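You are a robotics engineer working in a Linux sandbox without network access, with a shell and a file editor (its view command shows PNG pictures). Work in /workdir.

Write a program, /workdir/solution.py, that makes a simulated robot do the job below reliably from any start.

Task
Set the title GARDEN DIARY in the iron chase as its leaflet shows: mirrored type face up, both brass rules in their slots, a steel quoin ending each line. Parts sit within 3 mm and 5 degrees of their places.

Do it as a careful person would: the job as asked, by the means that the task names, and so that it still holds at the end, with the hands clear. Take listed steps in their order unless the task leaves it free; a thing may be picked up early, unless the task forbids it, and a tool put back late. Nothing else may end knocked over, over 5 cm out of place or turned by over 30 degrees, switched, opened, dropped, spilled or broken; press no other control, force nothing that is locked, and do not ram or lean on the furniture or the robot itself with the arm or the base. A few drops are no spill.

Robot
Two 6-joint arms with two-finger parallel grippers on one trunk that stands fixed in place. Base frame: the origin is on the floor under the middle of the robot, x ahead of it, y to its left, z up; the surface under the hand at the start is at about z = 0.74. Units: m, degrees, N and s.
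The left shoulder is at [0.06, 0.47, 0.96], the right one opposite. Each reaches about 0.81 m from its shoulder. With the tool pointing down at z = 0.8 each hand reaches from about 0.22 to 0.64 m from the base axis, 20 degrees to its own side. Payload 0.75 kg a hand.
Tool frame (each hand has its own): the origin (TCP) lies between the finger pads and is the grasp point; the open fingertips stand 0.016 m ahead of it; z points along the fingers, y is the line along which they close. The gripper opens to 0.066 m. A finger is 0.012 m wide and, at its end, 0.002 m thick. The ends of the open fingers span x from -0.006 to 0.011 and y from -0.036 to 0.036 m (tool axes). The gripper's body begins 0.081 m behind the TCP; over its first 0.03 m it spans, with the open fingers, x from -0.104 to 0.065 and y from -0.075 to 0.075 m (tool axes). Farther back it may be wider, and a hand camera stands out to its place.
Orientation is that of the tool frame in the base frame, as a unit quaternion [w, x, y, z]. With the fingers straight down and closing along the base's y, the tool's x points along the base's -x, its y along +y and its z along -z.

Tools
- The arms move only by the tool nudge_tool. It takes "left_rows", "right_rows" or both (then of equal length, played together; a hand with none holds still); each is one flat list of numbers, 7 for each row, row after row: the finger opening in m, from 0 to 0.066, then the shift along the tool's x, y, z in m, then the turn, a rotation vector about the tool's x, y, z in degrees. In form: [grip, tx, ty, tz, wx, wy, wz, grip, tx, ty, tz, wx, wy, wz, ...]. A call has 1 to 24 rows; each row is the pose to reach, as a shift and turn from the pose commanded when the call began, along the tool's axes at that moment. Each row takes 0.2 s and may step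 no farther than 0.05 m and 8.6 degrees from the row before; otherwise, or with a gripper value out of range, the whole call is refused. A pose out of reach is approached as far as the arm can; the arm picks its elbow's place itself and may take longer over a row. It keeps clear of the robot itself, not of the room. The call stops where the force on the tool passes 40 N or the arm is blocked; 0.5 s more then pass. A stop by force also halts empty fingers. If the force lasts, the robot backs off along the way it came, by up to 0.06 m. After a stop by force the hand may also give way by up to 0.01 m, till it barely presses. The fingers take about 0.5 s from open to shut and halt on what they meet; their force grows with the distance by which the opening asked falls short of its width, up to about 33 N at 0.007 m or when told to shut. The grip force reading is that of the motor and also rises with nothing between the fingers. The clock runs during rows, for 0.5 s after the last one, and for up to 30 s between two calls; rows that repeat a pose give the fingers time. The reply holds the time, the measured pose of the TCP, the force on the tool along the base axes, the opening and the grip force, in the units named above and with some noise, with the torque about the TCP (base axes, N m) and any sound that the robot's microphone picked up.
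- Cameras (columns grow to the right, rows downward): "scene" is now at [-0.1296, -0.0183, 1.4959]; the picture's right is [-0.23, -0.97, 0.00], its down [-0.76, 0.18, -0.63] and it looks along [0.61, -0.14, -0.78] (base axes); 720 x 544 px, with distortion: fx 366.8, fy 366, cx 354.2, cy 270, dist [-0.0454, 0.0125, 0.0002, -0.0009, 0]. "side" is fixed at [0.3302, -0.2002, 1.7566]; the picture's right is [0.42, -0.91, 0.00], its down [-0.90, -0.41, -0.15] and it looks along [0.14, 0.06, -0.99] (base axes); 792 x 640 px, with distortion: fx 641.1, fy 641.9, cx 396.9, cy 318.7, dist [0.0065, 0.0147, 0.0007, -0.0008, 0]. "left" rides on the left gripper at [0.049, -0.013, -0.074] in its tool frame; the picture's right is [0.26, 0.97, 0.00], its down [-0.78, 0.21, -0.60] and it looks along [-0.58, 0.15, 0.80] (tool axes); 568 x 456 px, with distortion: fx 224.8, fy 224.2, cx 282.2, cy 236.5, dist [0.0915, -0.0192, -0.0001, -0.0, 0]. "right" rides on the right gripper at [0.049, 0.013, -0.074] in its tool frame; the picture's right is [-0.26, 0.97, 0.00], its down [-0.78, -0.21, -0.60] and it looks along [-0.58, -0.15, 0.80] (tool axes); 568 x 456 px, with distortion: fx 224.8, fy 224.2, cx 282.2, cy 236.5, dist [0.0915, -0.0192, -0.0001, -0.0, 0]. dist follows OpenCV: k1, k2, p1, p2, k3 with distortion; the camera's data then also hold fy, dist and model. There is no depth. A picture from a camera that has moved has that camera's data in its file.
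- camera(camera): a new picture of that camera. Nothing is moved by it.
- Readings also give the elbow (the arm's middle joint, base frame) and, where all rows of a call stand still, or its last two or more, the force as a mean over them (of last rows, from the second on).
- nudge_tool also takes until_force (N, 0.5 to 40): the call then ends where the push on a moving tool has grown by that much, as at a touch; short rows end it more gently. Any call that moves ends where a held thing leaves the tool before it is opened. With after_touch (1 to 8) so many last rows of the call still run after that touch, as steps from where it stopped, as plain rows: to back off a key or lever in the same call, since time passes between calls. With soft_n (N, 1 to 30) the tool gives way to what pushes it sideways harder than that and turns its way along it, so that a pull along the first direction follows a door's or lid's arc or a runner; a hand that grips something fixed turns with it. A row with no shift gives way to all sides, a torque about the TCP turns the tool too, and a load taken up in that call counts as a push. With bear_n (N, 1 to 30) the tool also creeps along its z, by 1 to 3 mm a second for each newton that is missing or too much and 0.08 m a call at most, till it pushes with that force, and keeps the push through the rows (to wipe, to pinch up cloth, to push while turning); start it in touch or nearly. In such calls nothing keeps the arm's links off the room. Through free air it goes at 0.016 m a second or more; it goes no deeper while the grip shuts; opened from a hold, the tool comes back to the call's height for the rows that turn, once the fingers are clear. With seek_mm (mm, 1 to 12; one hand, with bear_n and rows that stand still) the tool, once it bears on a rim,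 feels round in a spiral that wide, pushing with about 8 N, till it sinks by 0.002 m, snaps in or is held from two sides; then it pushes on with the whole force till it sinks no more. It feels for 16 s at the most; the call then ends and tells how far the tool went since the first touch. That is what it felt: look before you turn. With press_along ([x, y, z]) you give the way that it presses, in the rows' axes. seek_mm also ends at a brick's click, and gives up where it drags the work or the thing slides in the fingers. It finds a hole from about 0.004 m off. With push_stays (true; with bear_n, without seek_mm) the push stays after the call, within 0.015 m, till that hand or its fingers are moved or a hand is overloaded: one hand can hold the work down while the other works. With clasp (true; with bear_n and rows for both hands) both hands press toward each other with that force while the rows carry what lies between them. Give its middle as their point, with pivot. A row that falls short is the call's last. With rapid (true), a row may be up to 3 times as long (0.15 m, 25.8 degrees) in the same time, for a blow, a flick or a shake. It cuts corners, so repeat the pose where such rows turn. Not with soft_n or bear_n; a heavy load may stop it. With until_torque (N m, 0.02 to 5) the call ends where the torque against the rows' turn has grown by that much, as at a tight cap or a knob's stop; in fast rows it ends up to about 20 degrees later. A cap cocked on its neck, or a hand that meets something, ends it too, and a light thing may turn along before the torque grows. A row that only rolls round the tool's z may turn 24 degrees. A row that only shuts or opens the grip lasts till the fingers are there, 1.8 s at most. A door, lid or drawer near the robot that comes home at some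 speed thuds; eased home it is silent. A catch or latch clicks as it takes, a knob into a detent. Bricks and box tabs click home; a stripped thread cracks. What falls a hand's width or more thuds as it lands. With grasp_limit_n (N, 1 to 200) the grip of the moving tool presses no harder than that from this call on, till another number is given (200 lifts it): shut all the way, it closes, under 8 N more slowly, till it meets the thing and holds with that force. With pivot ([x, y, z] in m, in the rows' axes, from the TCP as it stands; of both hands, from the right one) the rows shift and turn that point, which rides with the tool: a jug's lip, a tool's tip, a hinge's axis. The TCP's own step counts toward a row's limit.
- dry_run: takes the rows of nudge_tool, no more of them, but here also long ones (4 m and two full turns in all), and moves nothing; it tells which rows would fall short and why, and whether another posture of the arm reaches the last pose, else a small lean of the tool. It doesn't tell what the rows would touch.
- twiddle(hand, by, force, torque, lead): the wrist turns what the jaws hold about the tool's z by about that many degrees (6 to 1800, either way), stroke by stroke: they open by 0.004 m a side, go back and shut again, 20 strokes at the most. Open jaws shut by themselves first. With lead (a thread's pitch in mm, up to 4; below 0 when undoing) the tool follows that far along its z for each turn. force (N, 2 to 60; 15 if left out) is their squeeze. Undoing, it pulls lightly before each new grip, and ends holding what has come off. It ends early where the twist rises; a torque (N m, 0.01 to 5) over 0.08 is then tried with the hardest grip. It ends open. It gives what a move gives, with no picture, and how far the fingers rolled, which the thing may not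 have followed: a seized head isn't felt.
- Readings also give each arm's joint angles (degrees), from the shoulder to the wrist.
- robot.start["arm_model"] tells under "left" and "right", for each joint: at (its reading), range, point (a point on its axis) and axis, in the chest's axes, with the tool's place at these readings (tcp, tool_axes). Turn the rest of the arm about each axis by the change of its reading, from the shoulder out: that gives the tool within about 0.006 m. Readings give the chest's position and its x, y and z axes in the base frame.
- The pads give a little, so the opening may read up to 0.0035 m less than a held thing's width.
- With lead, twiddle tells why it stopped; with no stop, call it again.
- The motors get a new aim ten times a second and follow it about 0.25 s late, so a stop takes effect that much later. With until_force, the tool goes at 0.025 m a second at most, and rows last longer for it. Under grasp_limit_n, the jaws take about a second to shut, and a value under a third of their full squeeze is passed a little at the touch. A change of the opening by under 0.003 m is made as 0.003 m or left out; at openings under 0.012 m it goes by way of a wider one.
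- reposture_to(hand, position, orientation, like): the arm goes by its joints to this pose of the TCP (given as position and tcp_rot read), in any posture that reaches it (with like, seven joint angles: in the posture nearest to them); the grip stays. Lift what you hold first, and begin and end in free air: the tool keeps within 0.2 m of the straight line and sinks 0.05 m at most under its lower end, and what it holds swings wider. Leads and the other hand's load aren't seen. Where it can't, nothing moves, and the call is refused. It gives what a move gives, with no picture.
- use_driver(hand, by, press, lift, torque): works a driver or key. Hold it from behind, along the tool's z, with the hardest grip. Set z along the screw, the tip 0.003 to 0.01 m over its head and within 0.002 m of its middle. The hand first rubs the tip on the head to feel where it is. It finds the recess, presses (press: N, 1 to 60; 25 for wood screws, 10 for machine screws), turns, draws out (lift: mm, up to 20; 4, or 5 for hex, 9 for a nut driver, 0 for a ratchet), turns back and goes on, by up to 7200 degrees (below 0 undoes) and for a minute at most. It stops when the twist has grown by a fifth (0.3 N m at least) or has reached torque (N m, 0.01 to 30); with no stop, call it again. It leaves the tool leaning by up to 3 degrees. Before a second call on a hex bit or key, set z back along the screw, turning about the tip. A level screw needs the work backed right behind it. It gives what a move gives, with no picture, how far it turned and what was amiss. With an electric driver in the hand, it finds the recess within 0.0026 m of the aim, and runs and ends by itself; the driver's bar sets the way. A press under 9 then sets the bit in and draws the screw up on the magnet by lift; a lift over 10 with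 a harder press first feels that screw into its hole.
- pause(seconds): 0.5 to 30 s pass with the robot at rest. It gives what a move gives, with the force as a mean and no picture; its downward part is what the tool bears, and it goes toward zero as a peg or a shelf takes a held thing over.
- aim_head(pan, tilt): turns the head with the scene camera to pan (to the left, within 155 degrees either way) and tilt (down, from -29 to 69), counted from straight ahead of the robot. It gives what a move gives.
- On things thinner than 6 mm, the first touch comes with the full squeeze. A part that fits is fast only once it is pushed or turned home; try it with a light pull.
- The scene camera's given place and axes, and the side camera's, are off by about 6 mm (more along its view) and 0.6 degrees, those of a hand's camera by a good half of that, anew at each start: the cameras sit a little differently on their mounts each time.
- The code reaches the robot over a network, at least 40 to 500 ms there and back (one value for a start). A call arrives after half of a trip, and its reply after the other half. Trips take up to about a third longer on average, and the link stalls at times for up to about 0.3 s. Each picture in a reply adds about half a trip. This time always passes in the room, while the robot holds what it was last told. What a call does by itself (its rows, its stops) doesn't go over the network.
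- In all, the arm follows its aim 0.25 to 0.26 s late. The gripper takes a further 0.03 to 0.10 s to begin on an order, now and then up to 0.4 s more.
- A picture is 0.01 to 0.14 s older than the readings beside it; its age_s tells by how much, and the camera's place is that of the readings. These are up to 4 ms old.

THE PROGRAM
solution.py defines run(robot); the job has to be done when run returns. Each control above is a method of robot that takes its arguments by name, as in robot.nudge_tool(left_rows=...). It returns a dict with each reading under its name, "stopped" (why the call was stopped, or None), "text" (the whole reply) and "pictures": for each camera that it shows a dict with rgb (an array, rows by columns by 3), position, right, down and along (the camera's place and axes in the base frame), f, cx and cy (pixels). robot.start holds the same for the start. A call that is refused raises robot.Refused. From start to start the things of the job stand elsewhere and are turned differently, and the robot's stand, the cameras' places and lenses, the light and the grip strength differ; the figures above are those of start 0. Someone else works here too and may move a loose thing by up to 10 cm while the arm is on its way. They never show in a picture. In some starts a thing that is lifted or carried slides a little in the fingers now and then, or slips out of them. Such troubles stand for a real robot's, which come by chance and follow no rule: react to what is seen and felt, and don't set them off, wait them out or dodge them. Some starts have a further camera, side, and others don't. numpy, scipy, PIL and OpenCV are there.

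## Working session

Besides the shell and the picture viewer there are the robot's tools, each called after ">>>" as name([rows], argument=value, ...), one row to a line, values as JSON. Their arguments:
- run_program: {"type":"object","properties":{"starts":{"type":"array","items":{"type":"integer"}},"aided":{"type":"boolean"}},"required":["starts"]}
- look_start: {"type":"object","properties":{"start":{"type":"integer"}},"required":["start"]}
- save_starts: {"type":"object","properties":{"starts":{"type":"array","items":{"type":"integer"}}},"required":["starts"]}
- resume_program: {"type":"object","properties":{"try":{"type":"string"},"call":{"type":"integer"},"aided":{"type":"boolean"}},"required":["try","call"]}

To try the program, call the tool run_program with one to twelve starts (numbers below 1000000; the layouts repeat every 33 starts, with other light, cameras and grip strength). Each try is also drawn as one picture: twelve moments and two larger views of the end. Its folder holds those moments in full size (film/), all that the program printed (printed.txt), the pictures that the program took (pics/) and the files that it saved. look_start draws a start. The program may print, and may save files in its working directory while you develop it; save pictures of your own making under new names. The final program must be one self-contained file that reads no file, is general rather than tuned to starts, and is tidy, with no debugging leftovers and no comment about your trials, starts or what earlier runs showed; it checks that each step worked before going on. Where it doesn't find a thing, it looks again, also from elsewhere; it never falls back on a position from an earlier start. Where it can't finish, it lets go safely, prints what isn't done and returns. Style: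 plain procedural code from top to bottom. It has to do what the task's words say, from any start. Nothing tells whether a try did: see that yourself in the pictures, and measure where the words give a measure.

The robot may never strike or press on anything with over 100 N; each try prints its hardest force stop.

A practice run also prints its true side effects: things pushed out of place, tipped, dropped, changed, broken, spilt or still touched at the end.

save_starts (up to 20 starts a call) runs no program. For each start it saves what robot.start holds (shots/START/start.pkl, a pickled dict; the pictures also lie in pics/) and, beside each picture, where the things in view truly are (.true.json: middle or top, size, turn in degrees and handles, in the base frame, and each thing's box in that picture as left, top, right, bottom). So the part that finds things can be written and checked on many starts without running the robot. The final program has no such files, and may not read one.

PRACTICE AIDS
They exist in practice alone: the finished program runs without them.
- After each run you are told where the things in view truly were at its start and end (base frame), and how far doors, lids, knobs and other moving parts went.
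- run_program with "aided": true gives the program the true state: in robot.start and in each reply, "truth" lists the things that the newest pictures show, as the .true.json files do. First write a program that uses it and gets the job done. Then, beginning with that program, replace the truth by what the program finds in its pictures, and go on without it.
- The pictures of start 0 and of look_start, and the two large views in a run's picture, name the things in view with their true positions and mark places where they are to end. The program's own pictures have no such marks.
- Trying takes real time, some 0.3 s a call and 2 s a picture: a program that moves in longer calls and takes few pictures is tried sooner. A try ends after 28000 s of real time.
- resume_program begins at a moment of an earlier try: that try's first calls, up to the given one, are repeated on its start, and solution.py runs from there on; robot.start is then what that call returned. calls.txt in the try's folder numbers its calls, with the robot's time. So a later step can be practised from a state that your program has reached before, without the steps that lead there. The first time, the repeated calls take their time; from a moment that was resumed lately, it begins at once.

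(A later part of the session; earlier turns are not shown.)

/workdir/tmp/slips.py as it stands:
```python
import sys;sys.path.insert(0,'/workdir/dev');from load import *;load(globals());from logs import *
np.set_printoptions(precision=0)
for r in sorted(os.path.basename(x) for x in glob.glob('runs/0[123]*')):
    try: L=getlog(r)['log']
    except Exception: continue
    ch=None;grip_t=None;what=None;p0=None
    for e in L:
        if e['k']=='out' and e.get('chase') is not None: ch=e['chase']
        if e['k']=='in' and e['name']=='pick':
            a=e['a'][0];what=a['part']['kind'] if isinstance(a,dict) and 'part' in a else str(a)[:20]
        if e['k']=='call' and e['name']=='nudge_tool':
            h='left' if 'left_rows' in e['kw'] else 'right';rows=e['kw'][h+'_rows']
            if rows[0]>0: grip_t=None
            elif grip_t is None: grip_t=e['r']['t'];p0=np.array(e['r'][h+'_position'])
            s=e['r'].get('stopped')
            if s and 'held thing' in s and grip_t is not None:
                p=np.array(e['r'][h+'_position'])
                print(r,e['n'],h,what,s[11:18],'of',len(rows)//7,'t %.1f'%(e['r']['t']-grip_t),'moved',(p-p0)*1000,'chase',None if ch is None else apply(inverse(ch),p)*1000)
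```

>>> run_program(starts=[472,473,474,475,476,477,478,479,480,481,482,483])

```text
start 472: the program ran to its end; ended at 1276 s after 616 calls; force stops 2, the hardest at 40 N; side effects: none; picture: runs/077_start472/film.png
truly, at the start (base frame, m): iron chase middle [0.529, -0.101, 0.748], turned -82.0 degrees; letter g type middle [0.574, 0.155, 0.756], turned -96.0 degrees; letter a type middle [0.467, -0.285, 0.756], turned -109.0 degrees; letter r type middle [0.64, 0.1, 0.756], turned -98.0 degrees; letter d type middle [0.521, -0.353, 0.756], turned -97.0 degrees; letter e type middle [0.507, 0.211, 0.756], turned -88.0 degrees; letter n type middle [0.388, -0.322, 0.756], turned -104.0 degrees; leaf ornament middle [0.376, -0.375, 0.756], turned -110.0 degrees; letter d type middle [0.505, 0.103, 0.756], turned -92.0 degrees; letter i type middle [0.533, -0.3, 0.756], turned -99.0 degrees; letter a type middle [0.575, 0.209, 0.756], turned -90.0 degrees; letter r type middle [0.442, -0.39, 0.756], turned -105.0 degrees; letter y type middle [0.506, 0.157, 0.756], turned -91.0 degrees; leaf ornament middle [0.454, -0.338, 0.756], turned -105.0 degrees; brass rule middle [0.452, -0.444, 0.756], turned -13.0 degrees; steel quoin middle [0.572, 0.101, 0.755], turned -96.0 degrees
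truly, at the end (base frame, m): iron chase middle [0.353, -0.118, 0.748], turned -84.0 degrees; letter g type middle [0.387, -0.185, 0.758], turned -84.0 degrees; letter a type middle [0.384, -0.159, 0.758], turned -84.0 degrees; letter r type middle [0.325, -0.112, 0.758], turned -84.0 degrees; letter d type middle [0.38, -0.114, 0.758], turned -84.0 degrees; letter e type middle [0.378, -0.093, 0.758], turned -84.0 degrees; letter n type middle [0.375, -0.069, 0.758], turned -84.0 degrees; leaf ornament middle [0.333, -0.194, 0.758], turned -84.0 degrees; letter d type middle [0.331, -0.174, 0.758], turned -84.0 degrees; letter i type middle [0.329, -0.156, 0.758], turned -84.0 degrees; letter a type middle [0.327, -0.136, 0.758], turned -84.0 degrees; letter r type middle [0.382, -0.135, 0.758], turned -84.0 degrees; letter y type middle [0.323, -0.089, 0.758], turned -84.0 degrees; leaf ornament middle [0.32, -0.069, 0.758], turned -84.0 degrees; brass rule middle [0.415, -0.111, 0.758], turned -84.0 degrees; steel quoin middle [0.319, -0.05, 0.757], turned -84.0 degrees
All parts are set.

start 473: the program ran to its end; ended at 1330 s after 540 calls; force stops 0; side effects: none; picture: runs/077_start473/film.png
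truly, at the start (base frame, m): iron chase middle [0.386, -0.103, 0.748], turned -169.0 degrees; letter g type middle [0.509, 0.141, 0.756], turned -97.0 degrees; letter a type middle [0.457, -0.291, 0.756], turned -85.0 degrees; letter r type middle [0.575, 0.085, 0.756], turned -99.0 degrees; letter d type middle [0.534, -0.332, 0.756], turned -74.0 degrees; letter e type middle [0.443, 0.198, 0.756], turned -88.0 degrees; letter n type middle [0.4, -0.357, 0.756], turned -81.0 degrees; leaf ornament middle [0.41, -0.41, 0.756], turned -86.0 degrees; letter d type middle [0.439, 0.09, 0.756], turned -92.0 degrees; letter i type middle [0.524, -0.279, 0.756], turned -75.0 degrees; letter a type middle [0.511, 0.195, 0.756], turned -90.0 degrees; letter r type middle [0.477, -0.398, 0.756], turned -81.0 degrees; letter y type middle [0.441, 0.144, 0.756], turned -92.0 degrees; leaf ornament middle [0.467, -0.344, 0.756], turned -81.0 degrees; brass rule middle [0.507, -0.443, 0.756], turned 10.0 degrees; steel quoin middle [0.507, 0.088, 0.755], turned -96.0 degrees
truly, at the end (base frame, m): iron chase middle [0.385, -0.104, 0.748], turned -169.0 degrees; letter g type middle [0.322, -0.144, 0.758], turned -169.0 degrees; letter a type middle [0.347, -0.139, 0.758], turned -169.0 degrees; letter r type middle [0.388, -0.075, 0.758], turned -169.0 degrees; letter d type middle [0.392, -0.13, 0.758], turned -169.0 degrees; letter e type middle [0.412, -0.126, 0.758], turned -169.0 degrees; letter n type middle [0.437, -0.121, 0.758], turned -169.0 degrees; leaf ornament middle [0.308, -0.091, 0.758], turned -169.0 degrees; letter d type middle [0.327, -0.087, 0.758], turned -169.0 degrees; letter i type middle [0.345, -0.084, 0.758], turned -169.0 degrees; letter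 a type middle [0.365, -0.08, 0.758], turned -169.0 degrees; letter r type middle [0.371, -0.134, 0.758], turned -169.0 degrees; letter y type middle [0.411, -0.071, 0.758], turned -168.0 degrees; leaf ornament middle [0.431, -0.067, 0.758], turned -169.0 degrees; brass rule middle [0.398, -0.165, 0.758], turned 11.0 degrees; steel quoin middle [0.45, -0.063, 0.757], turned -169.0 degrees
All parts are set.

start 474: the program ran to its end; ended at 1173 s after 498 calls; force stops 0; side effects: none; picture: runs/077_start474/film.png
truly, at the start (base frame, m): iron chase middle [0.579, -0.147, 0.748], turned 160.0 degrees; letter g type middle [0.516, 0.113, 0.756], turned -109.0 degrees; letter a type middle [0.534, -0.342, 0.756], turned -101.0 degrees; letter r type middle [0.569, 0.045, 0.756], turned -111.0 degrees; letter d type middle [0.597, -0.401, 0.756], turned -89.0 degrees; letter e type middle [0.463, 0.182, 0.756], turned -100.0 degrees; letter n type middle [0.462, -0.39, 0.756], turned -96.0 degrees; leaf ornament middle [0.457, -0.444, 0.756], turned -101.0 degrees; letter d type middle [0.437, 0.077, 0.756], turned -104.0 degrees; letter i type middle [0.602, -0.347, 0.756], turned -90.0 degrees; letter a type middle [0.529, 0.166, 0.756], turned -102.0 degrees; letter r type middle [0.525, -0.449, 0.756], turned -96.0 degrees; letter y type middle [0.45, 0.13, 0.756], turned -104.0 degrees; leaf ornament middle [0.53, -0.395, 0.756], turned -96.0 degrees; brass rule middle [0.543, -0.501, 0.756], turned -5.0 degrees; steel quoin middle [0.503, 0.061, 0.755], turned -108.0 degrees
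truly, at the end (base frame, m): iron chase middle [0.431, -0.177, 0.748], turned 156.0 degrees; letter g type middle [0.356, -0.173, 0.758], turned 156.0 degrees; letter a type middle [0.38, -0.184, 0.758], turned 156.0 degrees; letter r type middle [0.45, -0.155, 0.758], turned 156.0 degrees; letter d type middle [0.421, -0.202, 0.758], turned 156.0 degrees; letter e type middle [0.44, -0.211, 0.758], turned 156.0 degrees; letter n type middle [0.463, -0.221, 0.758], turned 156.0 degrees; leaf ornament middle [0.375, -0.122, 0.758], turned 156.0 degrees; letter d type middle [0.393, -0.13, 0.758], turned 156.0 degrees; letter i type middle [0.409, -0.138, 0.758], turned 156.0 degrees; letter a type middle [0.428, -0.146, 0.758], turned 156.0 degrees; letter r type middle [0.402, -0.194, 0.758], turned 156.0 degrees; letter y type middle [0.471, -0.165, 0.758], turned 156.0 degrees; leaf ornament middle [0.489, -0.173, 0.758], turned 156.0 degrees; brass rule middle [0.405, -0.234, 0.758], turned 156.0 degrees; steel quoin middle [0.507, -0.181, 0.757], turned 156.0 degrees
All parts are set.

start 475: the program ran to its end; ended at 1044 s after 487 calls; force stops 0; side effects: none; picture: runs/077_start475/film.png
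truly, at the start (base frame, m): iron chase middle [0.588, -0.143, 0.748], turned 92.0 degrees; letter g type middle [0.458, 0.07, 0.756], turned -95.0 degrees; letter a type middle [0.405, -0.352, 0.756], turned -77.0 degrees; letter r type middle [0.526, 0.015, 0.756], turned -97.0 degrees; letter d type middle [0.487, -0.381, 0.756], turned -65.0 degrees; letter e type middle [0.391, 0.125, 0.756], turned -87.0 degrees; letter n type middle [0.359, -0.425, 0.756], turned -72.0 degrees; leaf ornament middle [0.376, -0.476, 0.756], turned -78.0 degrees; letter d type middle [0.39, 0.017, 0.756], turned -91.0 degrees; letter i type middle [0.47, -0.33, 0.756], turned -67.0 degrees; letter a type middle [0.459, 0.124, 0.756], turned -89.0 degrees; letter r type middle [0.441, -0.454, 0.756], turned -73.0 degrees; letter y type middle [0.39, 0.071, 0.756], turned -91.0 degrees; leaf ornament middle [0.423, -0.403, 0.756], turned -73.0 degrees; brass rule middle [0.478, -0.494, 0.756], turned 19.0 degrees; steel quoin middle [0.458, 0.016, 0.755], turned -95.0 degrees
truly, at the end (base frame, m): iron chase middle [0.403, -0.156, 0.748], turned 88.0 degrees; letter g type middle [0.378, -0.086, 0.758], turned 88.0 degrees; letter a type middle [0.378, -0.112, 0.758], turned 88.0 degrees; letter r type middle [0.43, -0.166, 0.758], turned 88.0 degrees; letter d type middle [0.376, -0.157, 0.758], turned 88.0 degrees; letter e type middle [0.375, -0.178, 0.758], turned 88.0 degrees; letter n type middle [0.375, -0.203, 0.758], turned 88.0 degrees; leaf ornament middle [0.433, -0.084, 0.758], turned 88.0 degrees; letter d type middle [0.432, -0.104, 0.758], turned 88.0 degrees; letter i type middle [0.432, -0.122, 0.758], turned 88.0 degrees; letter a type middle [0.431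, -0.142, 0.758], turned 88.0 degrees; letter r type middle [0.377, -0.135, 0.758], turned 88.0 degrees; letter y type middle [0.43, -0.188, 0.758], turned 89.0 degrees; leaf ornament middle [0.429, -0.207, 0.758], turned 89.0 degrees; brass rule middle [0.341, -0.154, 0.758], turned -92.0 degrees; steel quoin middle [0.429, -0.227, 0.757], turned 89.0 degrees
All parts are set.

start 476: the program ran to its end; ended at 1404 s after 578 calls; force stops 0; side effects: none; picture: runs/077_start476/film.png
truly, at the start (base frame, m): iron chase middle [0.533, -0.137, 0.748], turned -177.0 degrees; letter g type middle [0.515, 0.102, 0.756], turned -99.0 degrees; letter a type middle [0.521, -0.358, 0.756], turned -113.0 degrees; letter r type middle [0.579, 0.042, 0.756], turned -102.0 degrees; letter d type middle [0.569, -0.43, 0.756], turned -102.0 degrees; letter e type middle [0.452, 0.161, 0.756], turned -91.0 degrees; letter n type middle [0.44, -0.39, 0.756], turned -109.0 degrees; leaf ornament middle [0.423, -0.441, 0.756], turned -114.0 degrees; letter d type middle [0.443, 0.054, 0.756], turned -95.0 degrees; letter i type middle [0.586, -0.379, 0.756], turned -103.0 degrees; letter a type middle [0.52, 0.156, 0.756], turned -93.0 degrees; letter r type middle [0.488, -0.461, 0.756], turned -109.0 degrees; letter y type middle [0.448, 0.107, 0.756], turned -95.0 degrees; leaf ornament middle [0.504, -0.41, 0.756], turned -109.0 degrees; brass rule middle [0.494, -0.516, 0.756], turned -17.0 degrees; steel quoin middle [0.511, 0.048, 0.755], turned -99.0 degrees
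truly, at the end (base frame, m): iron chase middle [0.439, -0.185, 0.748], turned -179.0 degrees; letter g type middle [0.369, -0.214, 0.758], turned -179.0 degrees; letter a type middle [0.395, -0.214, 0.758], turned -179.0 degrees; letter r type middle [0.446, -0.158, 0.758], turned -179.0 degrees; letter d type middle [0.441, -0.213, 0.758], turned -179.0 degrees; letter e type middle [0.461, -0.212, 0.758], turned -179.0 degrees; letter n type middle [0.486, -0.211, 0.758], turned -179.0 degrees; leaf ornament middle [0.364, -0.16, 0.758], turned -179.0 degrees; letter d type middle [0.384, -0.159, 0.758], turned -179.0 degrees; letter i type middle [0.402, -0.159, 0.758], turned -179.0 degrees; letter a type middle [0.423, -0.158, 0.758], turned -179.0 degrees; letter r type middle [0.419, -0.213, 0.758], turned -179.0 degrees; letter y type middle [0.47, -0.157, 0.758], turned -178.0 degrees; leaf ornament middle [0.489, -0.157, 0.758], turned -179.0 degrees; brass rule middle [0.441, -0.248, 0.758], turned -179.0 degrees; steel quoin middle [0.509, -0.156, 0.757], turned -179.0 degrees
All parts are set.

start 477: the program ran to its end; ended at 1067 s after 490 calls; force stops 0; side effects: none; picture: runs/077_start477/film.png
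truly, at the start (base frame, m): iron chase middle [0.514, -0.145, 0.748], turned -92.0 degrees; letter g type middle [0.527, 0.102, 0.756], turned -89.0 degrees; letter a type middle [0.473, -0.331, 0.756], turned -100.0 degrees; letter r type middle [0.601, 0.055, 0.756], turned -91.0 degrees; letter d type middle [0.537, -0.39, 0.756], turned -89.0 degrees; letter e type middle [0.454, 0.148, 0.756], turned -80.0 degrees; letter n type middle [0.401, -0.38, 0.756], turned -95.0 degrees; leaf ornament middle [0.397, -0.434, 0.756], turned -101.0 degrees; letter d type middle [0.466, 0.041, 0.756], turned -84.0 degrees; letter i type middle [0.541, -0.336, 0.756], turned -90.0 degrees; letter a type middle [0.522, 0.155, 0.756], turned -82.0 degrees; letter r type middle [0.465, -0.439, 0.756], turned -96.0 degrees; letter y type middle [0.46, 0.094, 0.756], turned -84.0 degrees; leaf ornament middle [0.469, -0.385, 0.756], turned -96.0 degrees; brass rule middle [0.483, -0.49, 0.756], turned -4.0 degrees; steel quoin middle [0.533, 0.048, 0.755], turned -88.0 degrees
truly, at the end (base frame, m): iron chase middle [0.428, -0.181, 0.748], turned -96.0 degrees; letter g type middle [0.449, -0.254, 0.758], turned -96.0 degrees; letter a type middle [0.451, -0.228, 0.758], turned -96.0 degrees; letter r type middle [0.402, -0.17, 0.758], turned -96.0 degrees; letter d type middle [0.456, -0.183, 0.758], turned -96.0 degrees; letter e type middle [0.458, -0.162, 0.758], turned -96.0 degrees; letter n type middle [0.46, -0.137, 0.758], turned -96.0 degrees; leaf ornament middle [0.394, -0.252, 0.758], turned -96.0 degrees; letter d type middle [0.396, -0.232, 0.758], turned -96.0 degrees; letter i type middle [0.398, -0.214, 0.758], turned -96.0 degrees; letter a type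 middle [0.4, -0.194, 0.758], turned -96.0 degrees; letter r type middle [0.454, -0.204, 0.758], turned -96.0 degrees; letter y type middle [0.405, -0.147, 0.758], turned -96.0 degrees; leaf ornament middle [0.407, -0.127, 0.758], turned -96.0 degrees; brass rule middle [0.491, -0.187, 0.758], turned -96.0 degrees; steel quoin middle [0.409, -0.108, 0.757], turned -96.0 degrees
All parts are set.

start 478: the program ran to its end; ended at 1286 s after 538 calls; force stops 0; side effects: none; picture: runs/077_start478/film.png
truly, at the start (base frame, m): iron chase middle [0.457, -0.16, 0.748], turned -165.0 degrees; letter g type middle [0.477, 0.116, 0.756], turned -94.0 degrees; letter a type middle [0.461, -0.327, 0.756], turned -96.0 degrees; letter r type middle [0.546, 0.063, 0.756], turned -96.0 degrees; letter d type middle [0.529, -0.381, 0.756], turned -85.0 degrees; letter e type middle [0.408, 0.169, 0.756], turned -85.0 degrees; letter n type middle [0.393, -0.38, 0.756], turned -91.0 degrees; leaf ornament middle [0.392, -0.434, 0.756], turned -97.0 degrees; letter d type middle [0.41, 0.061, 0.756], turned -90.0 degrees; letter i type middle [0.529, -0.327, 0.756], turned -86.0 degrees; letter a type middle [0.476, 0.17, 0.756], turned -88.0 degrees; letter r type middle [0.46, -0.435, 0.756], turned -92.0 degrees; letter y type middle [0.409, 0.115, 0.756], turned -89.0 degrees; leaf ornament middle [0.461, -0.381, 0.756], turned -92.0 degrees; brass rule middle [0.482, -0.485, 0.756], turned 0.0 degrees; steel quoin middle [0.478, 0.062, 0.755], turned -93.0 degrees
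truly, at the end (base frame, m): iron chase middle [0.455, -0.161, 0.748], turned -165.0 degrees; letter g type middle [0.395, -0.205, 0.758], turned -165.0 degrees; letter a type middle [0.42, -0.199, 0.758], turned -165.0 degrees; letter r type middle [0.456, -0.132, 0.758], turned -165.0 degrees; letter d type middle [0.463, -0.187, 0.758], turned -165.0 degrees; letter e type middle [0.483, -0.181, 0.758], turned -165.0 degrees; letter n type middle [0.507, -0.175, 0.758], turned -165.0 degrees; leaf ornament middle [0.377, -0.154, 0.758], turned -165.0 degrees; letter d type middle [0.396, -0.149, 0.758], turned -165.0 degrees; letter i type middle [0.413, -0.144, 0.758], turned -165.0 degrees; letter a type middle [0.433, -0.139, 0.758], turned -165.0 degrees; letter r type middle [0.443, -0.193, 0.758], turned -165.0 degrees; letter y type middle [0.479, -0.126, 0.758], turned -165.0 degrees; leaf ornament middle [0.497, -0.121, 0.758], turned -165.0 degrees; brass rule middle [0.472, -0.221, 0.758], turned -165.0 degrees; steel quoin middle [0.516, -0.116, 0.757], turned -165.0 degrees
All parts are set.

start 479: the program ran to its end; ended at 974 s after 477 calls; force stops 0; side effects: none; picture: runs/077_start479/film.png
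truly, at the start (base frame, m): iron chase middle [0.466, -0.163, 0.748], turned -91.0 degrees; letter g type middle [0.522, 0.107, 0.756], turned -90.0 degrees; letter a type middle [0.408, -0.366, 0.756], turned -77.0 degrees; letter r type middle [0.594, 0.059, 0.756], turned -92.0 degrees; letter d type middle [0.49, -0.395, 0.756], turned -66.0 degrees; letter e type middle [0.45, 0.155, 0.756], turned -82.0 degrees; letter n type middle [0.361, -0.439, 0.756], turned -72.0 degrees; leaf ornament middle [0.379, -0.49, 0.756], turned -78.0 degrees; letter d type middle [0.459, 0.048, 0.756], turned -86.0 degrees; letter i type middle [0.472, -0.344, 0.756], turned -67.0 degrees; letter a type middle [0.518, 0.161, 0.756], turned -84.0 degrees; letter r type middle [0.443, -0.468, 0.756], turned -73.0 degrees; letter y type middle [0.454, 0.101, 0.756], turned -85.0 degrees; leaf ornament middle [0.426, -0.417, 0.756], turned -73.0 degrees; brass rule middle [0.48, -0.508, 0.756], turned 19.0 degrees; steel quoin middle [0.527, 0.053, 0.755], turned -89.0 degrees
truly, at the end (base frame, m): iron chase middle [0.466, -0.163, 0.748], turned -91.0 degrees; letter g type middle [0.492, -0.233, 0.758], turned -91.0 degrees; letter a type middle [0.493, -0.207, 0.758], turned -91.0 degrees; letter r type middle [0.439, -0.153, 0.758], turned -91.0 degrees; letter d type middle [0.494, -0.162, 0.758], turned -91.0 degrees; letter e type middle [0.494, -0.141, 0.758], turned -91.0 degrees; letter n type middle [0.495, -0.116, 0.758], turned -92.0 degrees; leaf ornament middle [0.437, -0.236, 0.758], turned -91.0 degrees; letter d type middle [0.438, -0.215, 0.758], turned -91.0 degrees; letter i type middle [0.438, -0.197, 0.758], turned -91.0 degrees; letter a type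 middle [0.439, -0.177, 0.758], turned -91.0 degrees; letter r type middle [0.493, -0.183, 0.758], turned -91.0 degrees; letter y type middle [0.44, -0.13, 0.758], turned -92.0 degrees; leaf ornament middle [0.44, -0.111, 0.758], turned -92.0 degrees; brass rule middle [0.529, -0.164, 0.758], turned 89.0 degrees; steel quoin middle [0.441, -0.091, 0.757], turned -92.0 degrees
All parts are set.

start 480: the program ran to its end; ended at 1133 s after 501 calls; force stops 0; side effects: none; picture: runs/077_start480/film.png
truly, at the start (base frame, m): iron chase middle [0.507, -0.101, 0.748], turned 9.0 degrees; letter g type middle [0.579, 0.118, 0.756], turned -100.0 degrees; letter a type middle [0.445, -0.262, 0.756], turned -93.0 degrees; letter r type middle [0.642, 0.058, 0.756], turned -102.0 degrees; letter d type middle [0.516, -0.312, 0.756], turned -81.0 degrees; letter e type middle [0.517, 0.178, 0.756], turned -91.0 degrees; letter n type middle [0.38, -0.319, 0.756], turned -88.0 degrees; leaf ornament middle [0.383, -0.373, 0.756], turned -93.0 degrees; letter d type middle [0.507, 0.07, 0.756], turned -95.0 degrees; letter i type middle [0.513, -0.258, 0.756], turned -83.0 degrees; letter a type middle [0.584, 0.172, 0.756], turned -94.0 degrees; letter r type middle [0.451, -0.369, 0.756], turned -89.0 degrees; letter y type middle [0.512, 0.124, 0.756], turned -95.0 degrees; leaf ornament middle [0.448, -0.315, 0.756], turned -89.0 degrees; brass rule middle [0.476, -0.418, 0.756], turned 3.0 degrees; steel quoin middle [0.575, 0.064, 0.755], turned -99.0 degrees
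truly, at the end (base frame, m): iron chase middle [0.379, -0.136, 0.748], turned 3.0 degrees; letter g type middle [0.447, -0.105, 0.758], turned 3.0 degrees; letter a type middle [0.421, -0.106, 0.758], turned 3.0 degrees; letter r type middle [0.372, -0.164, 0.758], turned 3.0 degrees; letter d type middle [0.376, -0.109, 0.758], turned 3.0 degrees; letter e type middle [0.355, -0.11, 0.758], turned 3.0 degrees; letter n type middle [0.331, -0.111, 0.758], turned 3.0 degrees; leaf ornament middle [0.453, -0.159, 0.758], turned 3.0 degrees; letter d type middle [0.433, -0.16, 0.758], turned 3.0 degrees; letter i type middle [0.415, -0.162, 0.758], turned 3.0 degrees; letter a type middle [0.395, -0.163, 0.758], turned 3.0 degrees; letter r type middle [0.397, -0.108, 0.758], turned 3.0 degrees; letter y type middle [0.349, -0.165, 0.758], turned 3.0 degrees; leaf ornament middle [0.329, -0.166, 0.758], turned 3.0 degrees; brass rule middle [0.376, -0.074, 0.758], turned -177.0 degrees; steel quoin middle [0.309, -0.167, 0.757], turned 4.0 degrees
All parts are set.

start 481: the program ran to its end; ended at 1043 s after 486 calls; force stops 0; side effects: none; picture: runs/077_start481/film.png
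truly, at the start (base frame, m): iron chase middle [0.522, -0.103, 0.748], turned -90.0 degrees; letter g type middle [0.51, 0.15, 0.756], turned -92.0 degrees; letter a type middle [0.517, -0.319, 0.756], turned -82.0 degrees; letter r type middle [0.58, 0.099, 0.756], turned -94.0 degrees; letter d type middle [0.596, -0.356, 0.756], turned -71.0 degrees; letter e type middle [0.439, 0.201, 0.756], turned -84.0 degrees; letter n type middle [0.463, -0.387, 0.756], turned -78.0 degrees; leaf ornament middle [0.476, -0.44, 0.756], turned -83.0 degrees; letter d type middle [0.444, 0.093, 0.756], turned -88.0 degrees; letter i type middle [0.583, -0.303, 0.756], turned -72.0 degrees; letter a type middle [0.507, 0.204, 0.756], turned -86.0 degrees; letter r type middle [0.542, -0.424, 0.756], turned -78.0 degrees; letter y type middle [0.442, 0.147, 0.756], turned -88.0 degrees; leaf ornament middle [0.53, -0.371, 0.756], turned -78.0 degrees; brass rule middle [0.575, -0.468, 0.756], turned 13.0 degrees; steel quoin middle [0.512, 0.096, 0.755], turned -92.0 degrees
truly, at the end (base frame, m): iron chase middle [0.432, -0.162, 0.748], turned -94.0 degrees; letter g type middle [0.455, -0.234, 0.758], turned -94.0 degrees; letter a type middle [0.457, -0.208, 0.758], turned -94.0 degrees; letter r type middle [0.405, -0.152, 0.758], turned -94.0 degrees; letter d type middle [0.46, -0.162, 0.758], turned -94.0 degrees; letter e type middle [0.461, -0.142, 0.758], turned -94.0 degrees; letter n type middle [0.462, -0.117, 0.758], turned -94.0 degrees; leaf ornament middle [0.401, -0.234, 0.758], turned -94.0 degrees; letter d type middle [0.402, -0.214, 0.758], turned -94.0 degrees; letter i type middle [0.403, -0.196, 0.758], turned -94.0 degrees; letter a type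 middle [0.404, -0.176, 0.758], turned -94.0 degrees; letter r type middle [0.458, -0.184, 0.758], turned -94.0 degrees; letter y type middle [0.407, -0.128, 0.758], turned -94.0 degrees; leaf ornament middle [0.409, -0.109, 0.758], turned -94.0 degrees; brass rule middle [0.495, -0.166, 0.758], turned 86.0 degrees; steel quoin middle [0.41, -0.089, 0.757], turned -94.0 degrees
All parts are set.

start 482: the program ran to its end; ended at 1113 s after 543 calls; force stops 0; side effects: none; picture: runs/077_start482/film.png
truly, at the start (base frame, m): iron chase middle [0.439, -0.113, 0.748], turned 0.0 degrees; letter g type middle [0.566, 0.123, 0.756], turned -99.0 degrees; letter a type middle [0.589, -0.287, 0.756], turned -109.0 degrees; letter r type middle [0.63, 0.064, 0.756], turned -101.0 degrees; letter d type middle [0.642, -0.356, 0.756], turned -98.0 degrees; letter e type middle [0.502, 0.182, 0.756], turned -91.0 degrees; letter n type middle [0.51, -0.324, 0.756], turned -105.0 degrees; leaf ornament middle [0.498, -0.376, 0.756], turned -110.0 degrees; letter d type middle [0.494, 0.074, 0.756], turned -95.0 degrees; letter i type middle [0.655, -0.303, 0.756], turned -99.0 degrees; letter a type middle [0.57, 0.177, 0.756], turned -93.0 degrees; letter r type middle [0.564, -0.392, 0.756], turned -105.0 degrees; letter y type middle [0.498, 0.128, 0.756], turned -94.0 degrees; leaf ornament middle [0.576, -0.34, 0.756], turned -105.0 degrees; brass rule middle [0.573, -0.446, 0.756], turned -14.0 degrees; steel quoin middle [0.562, 0.069, 0.755], turned -98.0 degrees
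truly, at the end (base frame, m): iron chase middle [0.385, -0.143, 0.748], turned -3.0 degrees; letter g type middle [0.456, -0.119, 0.758], turned -3.0 degrees; letter a type middle [0.43, -0.117, 0.758], turned -3.0 degrees; letter r type middle [0.375, -0.17, 0.758], turned -3.0 degrees; letter d type middle [0.385, -0.115, 0.758], turned -3.0 degrees; letter e type middle [0.364, -0.114, 0.758], turned -3.0 degrees; letter n type middle [0.341, -0.113, 0.758], turned -3.0 degrees; leaf ornament middle [0.457, -0.173, 0.758], turned -3.0 degrees; letter d type middle [0.437, -0.172, 0.758], turned -3.0 degrees; letter i type middle [0.419, -0.172, 0.758], turned -3.0 degrees; letter a type middle [0.399, -0.171, 0.758], turned -3.0 degrees; letter r type middle [0.406, -0.117, 0.758], turned -3.0 degrees; letter y type middle [0.355, -0.169, 0.758], turned -3.0 degrees; leaf ornament middle [0.333, -0.168, 0.758], turned -3.0 degrees; brass rule middle [0.388, -0.08, 0.758], turned -3.0 degrees; steel quoin middle [0.314, -0.167, 0.757], turned -3.0 degrees
All parts are set.

start 483: the program ran to its end; ended at 959 s after 472 calls; force stops 0; side effects: none; picture: runs/077_start483/film.png
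truly, at the start (base frame, m): iron chase middle [0.516, -0.145, 0.748], turned -93.0 degrees; letter g type middle [0.437, 0.105, 0.756], turned -110.0 degrees; letter a type middle [0.519, -0.357, 0.756], turned -102.0 degrees; letter r type middle [0.488, 0.035, 0.756], turned -112.0 degrees; letter d type middle [0.581, -0.418, 0.756], turned -91.0 degrees; letter e type middle [0.386, 0.175, 0.756], turned -102.0 degrees; letter n type middle [0.445, -0.403, 0.756], turned -97.0 degrees; leaf ornament middle [0.439, -0.456, 0.756], turned -103.0 degrees; letter d type middle [0.357, 0.071, 0.756], turned -106.0 degrees; letter i type middle [0.586, -0.364, 0.756], turned -92.0 degrees; letter a type middle [0.451, 0.157, 0.756], turned -104.0 degrees; letter r type middle [0.507, -0.464, 0.756], turned -98.0 degrees; letter y type middle [0.371, 0.123, 0.756], turned -105.0 degrees; leaf ornament middle [0.513, -0.41, 0.756], turned -98.0 degrees; brass rule middle [0.523, -0.516, 0.756], turned -6.0 degrees; steel quoin middle [0.423, 0.053, 0.755], turned -109.0 degrees
truly, at the end (base frame, m): iron chase middle [0.437, -0.183, 0.748], turned -99.0 degrees; letter g type middle [0.453, -0.256, 0.758], turned -99.0 degrees; letter a type middle [0.457, -0.231, 0.758], turned -99.0 degrees; letter r type middle [0.412, -0.17, 0.758], turned -100.0 degrees; letter d type middle [0.465, -0.186, 0.758], turned -99.0 degrees; letter e type middle [0.468, -0.165, 0.758], turned -99.0 degrees; letter n type middle [0.472, -0.141, 0.758], turned -99.0 degrees; leaf ornament middle [0.399, -0.251, 0.758], turned -99.0 degrees; letter d type middle [0.402, -0.231, 0.758], turned -99.0 degrees; letter i type middle [0.405, -0.213, 0.758], turned -99.0 degrees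; letter a type middle [0.408, -0.193, 0.758], turned -99.0 degrees; letter r type middle [0.461, -0.207, 0.758], turned -99.0 degrees; letter y type middle [0.416, -0.147, 0.758], turned -99.0 degrees; leaf ornament middle [0.419, -0.127, 0.758], turned -99.0 degrees; brass rule middle [0.499, -0.193, 0.758], turned -99.0 degrees; steel quoin middle [0.422, -0.108, 0.757], turned -99.0 degrees
All parts are set.
```

```bash
cd /workdir && cmp solution.py tmp/final_077.py && echo same; cat > tmp/end077.txt <<'EOF'
472 353 -118 -84 387 -185 384 -159 325 -112 380 -114 378 -93 375 -69 333 -194 331 -174 329 -156 327 -136 382 -135 323 -89 320 -69 415 -111 319 -50
473 385 -104 -169 322 -144 347 -139 388 -75 392 -130 412 -126 437 -121 308 -91 327 -87 345 -84 365 -80 371 -134 411 -71 431 -67 398 -165 450 -63
474 431 -177 156 356 -173 380 -184 450 -155 421 -202 440 -211 463 -221 375 -122 393 -130 409 -138 428 -146 402 -194 471 -165 489 -173 405 -234 507 -181
475 403 -156 88 378 -86 378 -112 430 -166 376 -157 375 -178 375 -203 433 -84 432 -104 432 -122 431 -142 377 -135 430 -188 429 -207 341 -154 429 -227
476 439 -185 -179 369 -214 395 -214 446 -158 441 -213 461 -212 486 -211 364 -160 384 -159 402 -159 423 -158 419 -213 470 -157 489 -157 441 -248 509 -156
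477 428 -181 -96 449 -254 451 -228 402 -170 456 -183 458 -162 460 -137 394 -252 396 -232 398 -214 400 -194 454 -204 405 -147 407 -127 491 -187 409 -108
478 455 -161 -165 395 -205 420 -199 456 -132 463 -187 483 -181 507 -175 377 -154 396 -149 413 -144 433 -139 443 -193 479 -126 497 -121 472 -221 516 -116
479 466 -163 -91 492 -233 493 -207 439 -153 494 -162 494 -141 495 -116 437 -236 438 -215 438 -197 439 -177 493 -183 440 -130 440 -111 529 -164 441 -91
480 379 -136 3 447 -105 421 -106 372 -164 376 -109 355 -110 331 -111 453 -159 433 -160 415 -162 395 -163 397 -108 349 -165 329 -166 376 -74 309 -167
481 432 -162 -94 455 -234 457 -208 405 -152 460 -162 461 -142 462 -117 401 -234 402 -214 403 -196 404 -176 458 -184 407 -128 409 -109 495 -166 410 -89
482 385 -143 -3 456 -119 430 -117 375 -170 385 -115 364 -114 341 -113 457 -173 437 -172 419 -172 399 -171 406 -117 355 -169 333 -168 388 -80 314 -167
483 437 -183 -99 453 -256 457 -231 412 -170 465 -186 468 -165 472 -141 399 -251 402 -231 405 -213 408 -193 461 -207 416 -147 419 -127 499 -193 422 -108
EOF
export OPENBLAS_NUM_THREADS=1; cat dev/meas.py; python dev/meas.py tmp/end077.txt
```

```text
same
import sys;sys.path.insert(0,'/workdir/dev');from load import *;load(globals(),'99')
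idx=[0,1,10,3,4,5,6,7,8,9,2,11,12,13,16]
P=np.array([places()[i][1][:2,3] for i in idx])*1000;K=np.array([places(False)[i][1][:2,3] for i in idx])*1000
print('kinds',[places()[i][0] for i in idx]);print('even-packed',(K-P)[:,0])
for l in open(sys.argv[1]):
    v=np.array(l.split(),float);c,yaw,p=v[1:3],v[3],v[4:].reshape(-1,2)
    a=min(np.arange(yaw-.5,yaw+.51,.05),key=lambda a:np.var((((p-c)@about('z',a)[:2,:2])-P)[:,1]))
    d=(p-c)@about('z',a)[:2,:2]-P
    print(int(v[0]),'du',' '.join('%4.1f'%x for x in d[:,0]),'| max dv %.1f  max %.1f'%(np.abs(d[:,1]).max(),np.linalg.norm(d,axis=1).max()))
kinds ['G', 'A', 'R', 'D', 'E', 'N', 'leaf', 'D', 'I', 'A', 'R', 'Y', 'leaf', 'rule', 'quoin']
even-packed [0.36 0.73 1.83 1.45 1.81 2.18 0.37 0.73 1.1  1.47 1.09 2.2  2.57 0.   2.93]
472 du  0.6  0.7  1.4  1.4  1.2 -0.4  0.5  0.7  0.9  1.4  0.7 -0.7 -1.2 -0.9 -0.4 | max dv 0.7  max 1.4
473 du  0.1  0.9  1.5  0.9  1.4 -1.5 -0.1  0.8  0.8  1.0  0.5 -0.7 -1.5 -1.0 -1.1 | max dv 0.7  max 1.7
474 du  0.7  0.6  1.7  1.6  1.6 -1.0  0.4  1.1  1.5  1.4  0.5 -0.5 -0.5  0.5 -0.4 | max dv 0.8  max 1.8
475 du -0.2  0.1  0.9  0.9  0.8 -1.6 -0.3  0.0  0.3  0.8  1.2 -0.0  0.6  0.2  0.4 | max dv 1.1  max 1.8
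476 du  1.3  1.6  2.4  1.4  2.4 -0.1  1.2  1.5  1.8  1.3  1.6 -0.5  0.1 -0.4 -0.1 | max dv 0.7  max 2.5
477 du  1.0  1.3  1.8  1.8  1.7 -0.8  1.0  1.2  1.3  1.8  1.2 -0.3 -0.8 -0.5 -0.0 | max dv 1.1  max 2.0
478 du  0.0  0.7  1.5  1.8  1.9 -0.2  0.3  0.9  1.5  1.4  1.0 -1.2 -0.3 -0.6 -0.1 | max dv 0.8  max 2.1
479 du -0.1  0.2  0.7  1.0  1.0 -1.5  0.6 -0.1  0.1  0.7  0.3 -1.2 -0.6 -0.5 -0.7 | max dv 0.8  max 1.5
480 du  0.1  0.4  1.6  1.2  1.1 -0.4 -0.5 -0.2 -0.0  0.5  0.4 -0.4 -0.8  0.4 -0.9 | max dv 0.5  max 1.6
481 du  1.0  1.2  1.8  0.9  1.9 -0.6  0.7  1.0  1.2  1.7  1.3 -1.2 -0.7  0.0 -0.8 | max dv 1.1  max 1.9
482 du  0.4  0.7  1.3  1.5  1.4  0.9  0.1  0.4  0.7  1.2  0.8  2.3 -0.1  0.2  0.8 | max dv 0.8  max 2.3
483 du  0.0  1.0  1.3  1.1  0.9 -0.9  0.1  0.2  0.2  0.6  0.7 -1.0 -1.6 -0.2 -1.0 | max dv 0.9  max 1.7
```

```bash
cd /workdir && cat dev/endp.py; echo ------; cat dev/slips.py; echo ------; cat dev/rep.py; echo -----; cat dev/seq.py; ls; ls -d runs/077* 2>/dev/null | head -20
```

```text
# endp.py ENDFILE RUNNO : the two slanted end views (rules) of each run, from pics/ only
import sys;sys.path.insert(0,'/workdir/dev');from load import *;load(globals(),'99');import json
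ims=[]
for l in open(sys.argv[1]):
    v=np.array(l.split(),float);d='/workdir/runs/%s_start%d/pics/'%(sys.argv[2],v[0]);C=flat(v[1]/1000,v[2]/1000,TABLE,v[3])
    fs=sorted(glob.glob(d+'*_right.json'),key=lambda f:int(os.path.basename(f).split('_')[0]))[-16:];c=[]
    for f in fs:
        j=json.load(open(f));T=camera_pose(j);c.append((T[2,3],f,j,T))
    for _,f,j,T in sorted(sorted(c,key=lambda x:-x[0])[:2],key=lambda x:x[1]):
        im=cv2.imread(f[:-4]+'png');P=project(j,apply(inverse(T)@C,outline(OUTER)+[0,0,0.02]));x0,y0=np.clip(P.min(0)-22,0,None).astype(int);x1,y1=(P.max(0)+22).astype(int)
        k=im[y0:y1,x0:x1];s=min(375/k.shape[1],300/k.shape[0]);k=cv2.resize(k,None,fx=s,fy=s,interpolation=cv2.INTER_CUBIC)[:300,:375]
        o=np.zeros((300,375,3),np.uint8);o[:k.shape[0],:k.shape[1]]=k;cv2.putText(o,'%d %s'%(v[0],os.path.basename(f)[:3]),(5,20),0,.6,(0,255,0),2);ims.append(o)
while len(ims)%12: ims.append(ims[0]*0)
for n in range(0,len(ims),12): cv2.imwrite('/workdir/tmp/a%d.png'%(n//12+1),np.vstack([np.hstack(ims[k:k+4]) for k in range(n,n+12,4)]))
------
# slips.py RUN : pictures in mid-job that look like searches (camera 0.2 m from a spot on the table, off the usual hover heights)
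import sys;sys.path.insert(0,'/workdir/dev');from load import *;load(globals(),'99');import json
for d in sorted(x for a in sys.argv[1:] for x in glob.glob('/workdir/runs/%s*'%a)):
    fs=sorted(glob.glob(d+'/pics/*_right.json')+glob.glob(d+'/pics/*_left.json'),key=lambda f:int(os.path.basename(f).split('_')[0]))
    out=[]
    for f in fs[18:-14]:
        T=camera_pose(json.load(open(f)));s=apply(T,[0,-0.55*0.2,0.835*0.2]);b=os.path.basename(f)
        if s[2]>0.745 or T[2,3]>0.935: out.append('%s%s(%.0f,%.0f|%.0f)'%(b.split('_')[0],b.split('_')[1][0],s[0]*100,s[1]*100,s[2]*1000))
    print(os.path.basename(d)[9:],len(fs),' '.join(out))
------
# rep.py RUN : runs of pictures from nearly the same pose (repeated insertions or picks)
import sys;sys.path.insert(0,'/workdir/dev');from load import *;load(globals(),'99');import json
for d in sorted(x for a in sys.argv[1:] for x in glob.glob('/workdir/runs/%s*'%a)):
    fs=sorted(glob.glob(d+'/pics/*_right.json')+glob.glob(d+'/pics/*_left.json'),key=lambda f:int(os.path.basename(f).split('_')[0]))[18:]
    V=[(int(os.path.basename(f).split('_')[0]),camera_pose(json.load(open(f)))) for f in fs];out=[];run=[V[0][0]]
    for (a,A),(b,B) in zip(V,V[1:]):
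        t=twist(inverse(A)@B)
        if np.linalg.norm(t[:3])<0.009 and np.linalg.norm(t[3:])<0.05 and b-a>3 and b<V[-1][0]-45: run.append(b)
        else:
            if len(run)>1: out.append(run)
            run=[b]
    print(os.path.basename(d)[9:],out)
-----
# seq.py RUN a b [width] [cols] : contact sheet of the pictures numbered a..b in pics/
import sys,cv2,numpy as np,glob,os
a,b=int(sys.argv[2]),int(sys.argv[3]);w=int(sys.argv[4]) if len(sys.argv)>4 else 250;c=int(sys.argv[5]) if len(sys.argv)>5 else 6;ims=[]
for f in sorted(glob.glob('/workdir/runs/%s/pics/*t.png'%sys.argv[1]),key=lambda f:int(os.path.basename(f).split('_')[0])):
    if a<=int(os.path.basename(f).split('_')[0])<=b:
        im=cv2.resize(cv2.imread(f),(w,w*4//5),interpolation=cv2.INTER_AREA);cv2.putText(im,os.path.basename(f)[:5],(5,16),0,.5,(0,255,0),2);ims.append(im)
while len(ims)%c: ims.append(ims[0]*0)
cv2.imwrite('/workdir/tmp/a.png',np.vstack([np.hstack(ims[k:k+c]) for k in range(0,len(ims),c)]))
build.sh
dev
pics
runs
shots
solution.py
src
start0
tmp
runs/077_start472
runs/077_start473
runs/077_start474
runs/077_start475
runs/077_start476
runs/077_start477
runs/077_start478
runs/077_start479
runs/077_start480
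runs/077_start481
runs/077_start482
runs/077_start483
```

```bash
cd /workdir && export OPENBLAS_NUM_THREADS=1; python dev/endp.py tmp/end077.txt 077; python dev/slips.py 077; python dev/rep.py 077; ls runs/077_start472 runs/077_start472/film; cat runs/077_start472/printed.txt
```

```text
472 122 068r(35,-10|764) 512r(35,-11|762)
473 108 451r(38,-11|767)
474 104 068r(41,-17|768)
475 111 069r(40,-15|749) 348r(41,-16|748) 430r(40,-16|746) 462r(40,-16|746)
476 117 055r(58,-42|790) 057r(52,-42|799) 060r(53,-37|749) 062r(50,-46|749) 065r(41,7|757) 067r(53,-14|758) 083r(43,-18|761) 474r(27,1|769) 488r(43,-18|758)
477 108 064r(43,-19|762) 108r(43,-19|757) 145r(43,-19|757)
478 104 446r(45,-16|761)
479 104 194r(47,-16|756) 376r(55,-8|749) 409r(42,-8|746)
480 108 066r(37,-15|761) 411r(28,-0|750) 414l(31,-0|759)
481 103 063r(43,-17|760)
482 113 054r(60,-38|793) 056r(62,-32|747) 059r(59,-43|752) 062r(50,8|753) 064r(44,-12|756) 078r(38,-15|760)
483 104 064r(43,-20|764)
472 [[303, 310], [443, 456, 466, 477, 488, 497], [556, 560, 565]]
473 []
474 []
475 [[130, 135]]
476 [[366, 373], [517, 523]]
477 []
478 []
479 []
480 []
481 []
482 []
483 []
runs/077_start472:
calls.txt
film
film.png
pics
printed.txt
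solution.py

runs/077_start472/film:
00_0s.png
01_32s.png
02_124s.png
03_155s.png
04_217s.png
05_305s.png
06_423s.png
07_590s.png
08_814s.png
09_951s.png
10_1116s.png
11_1276s.png
All parts are set.
```

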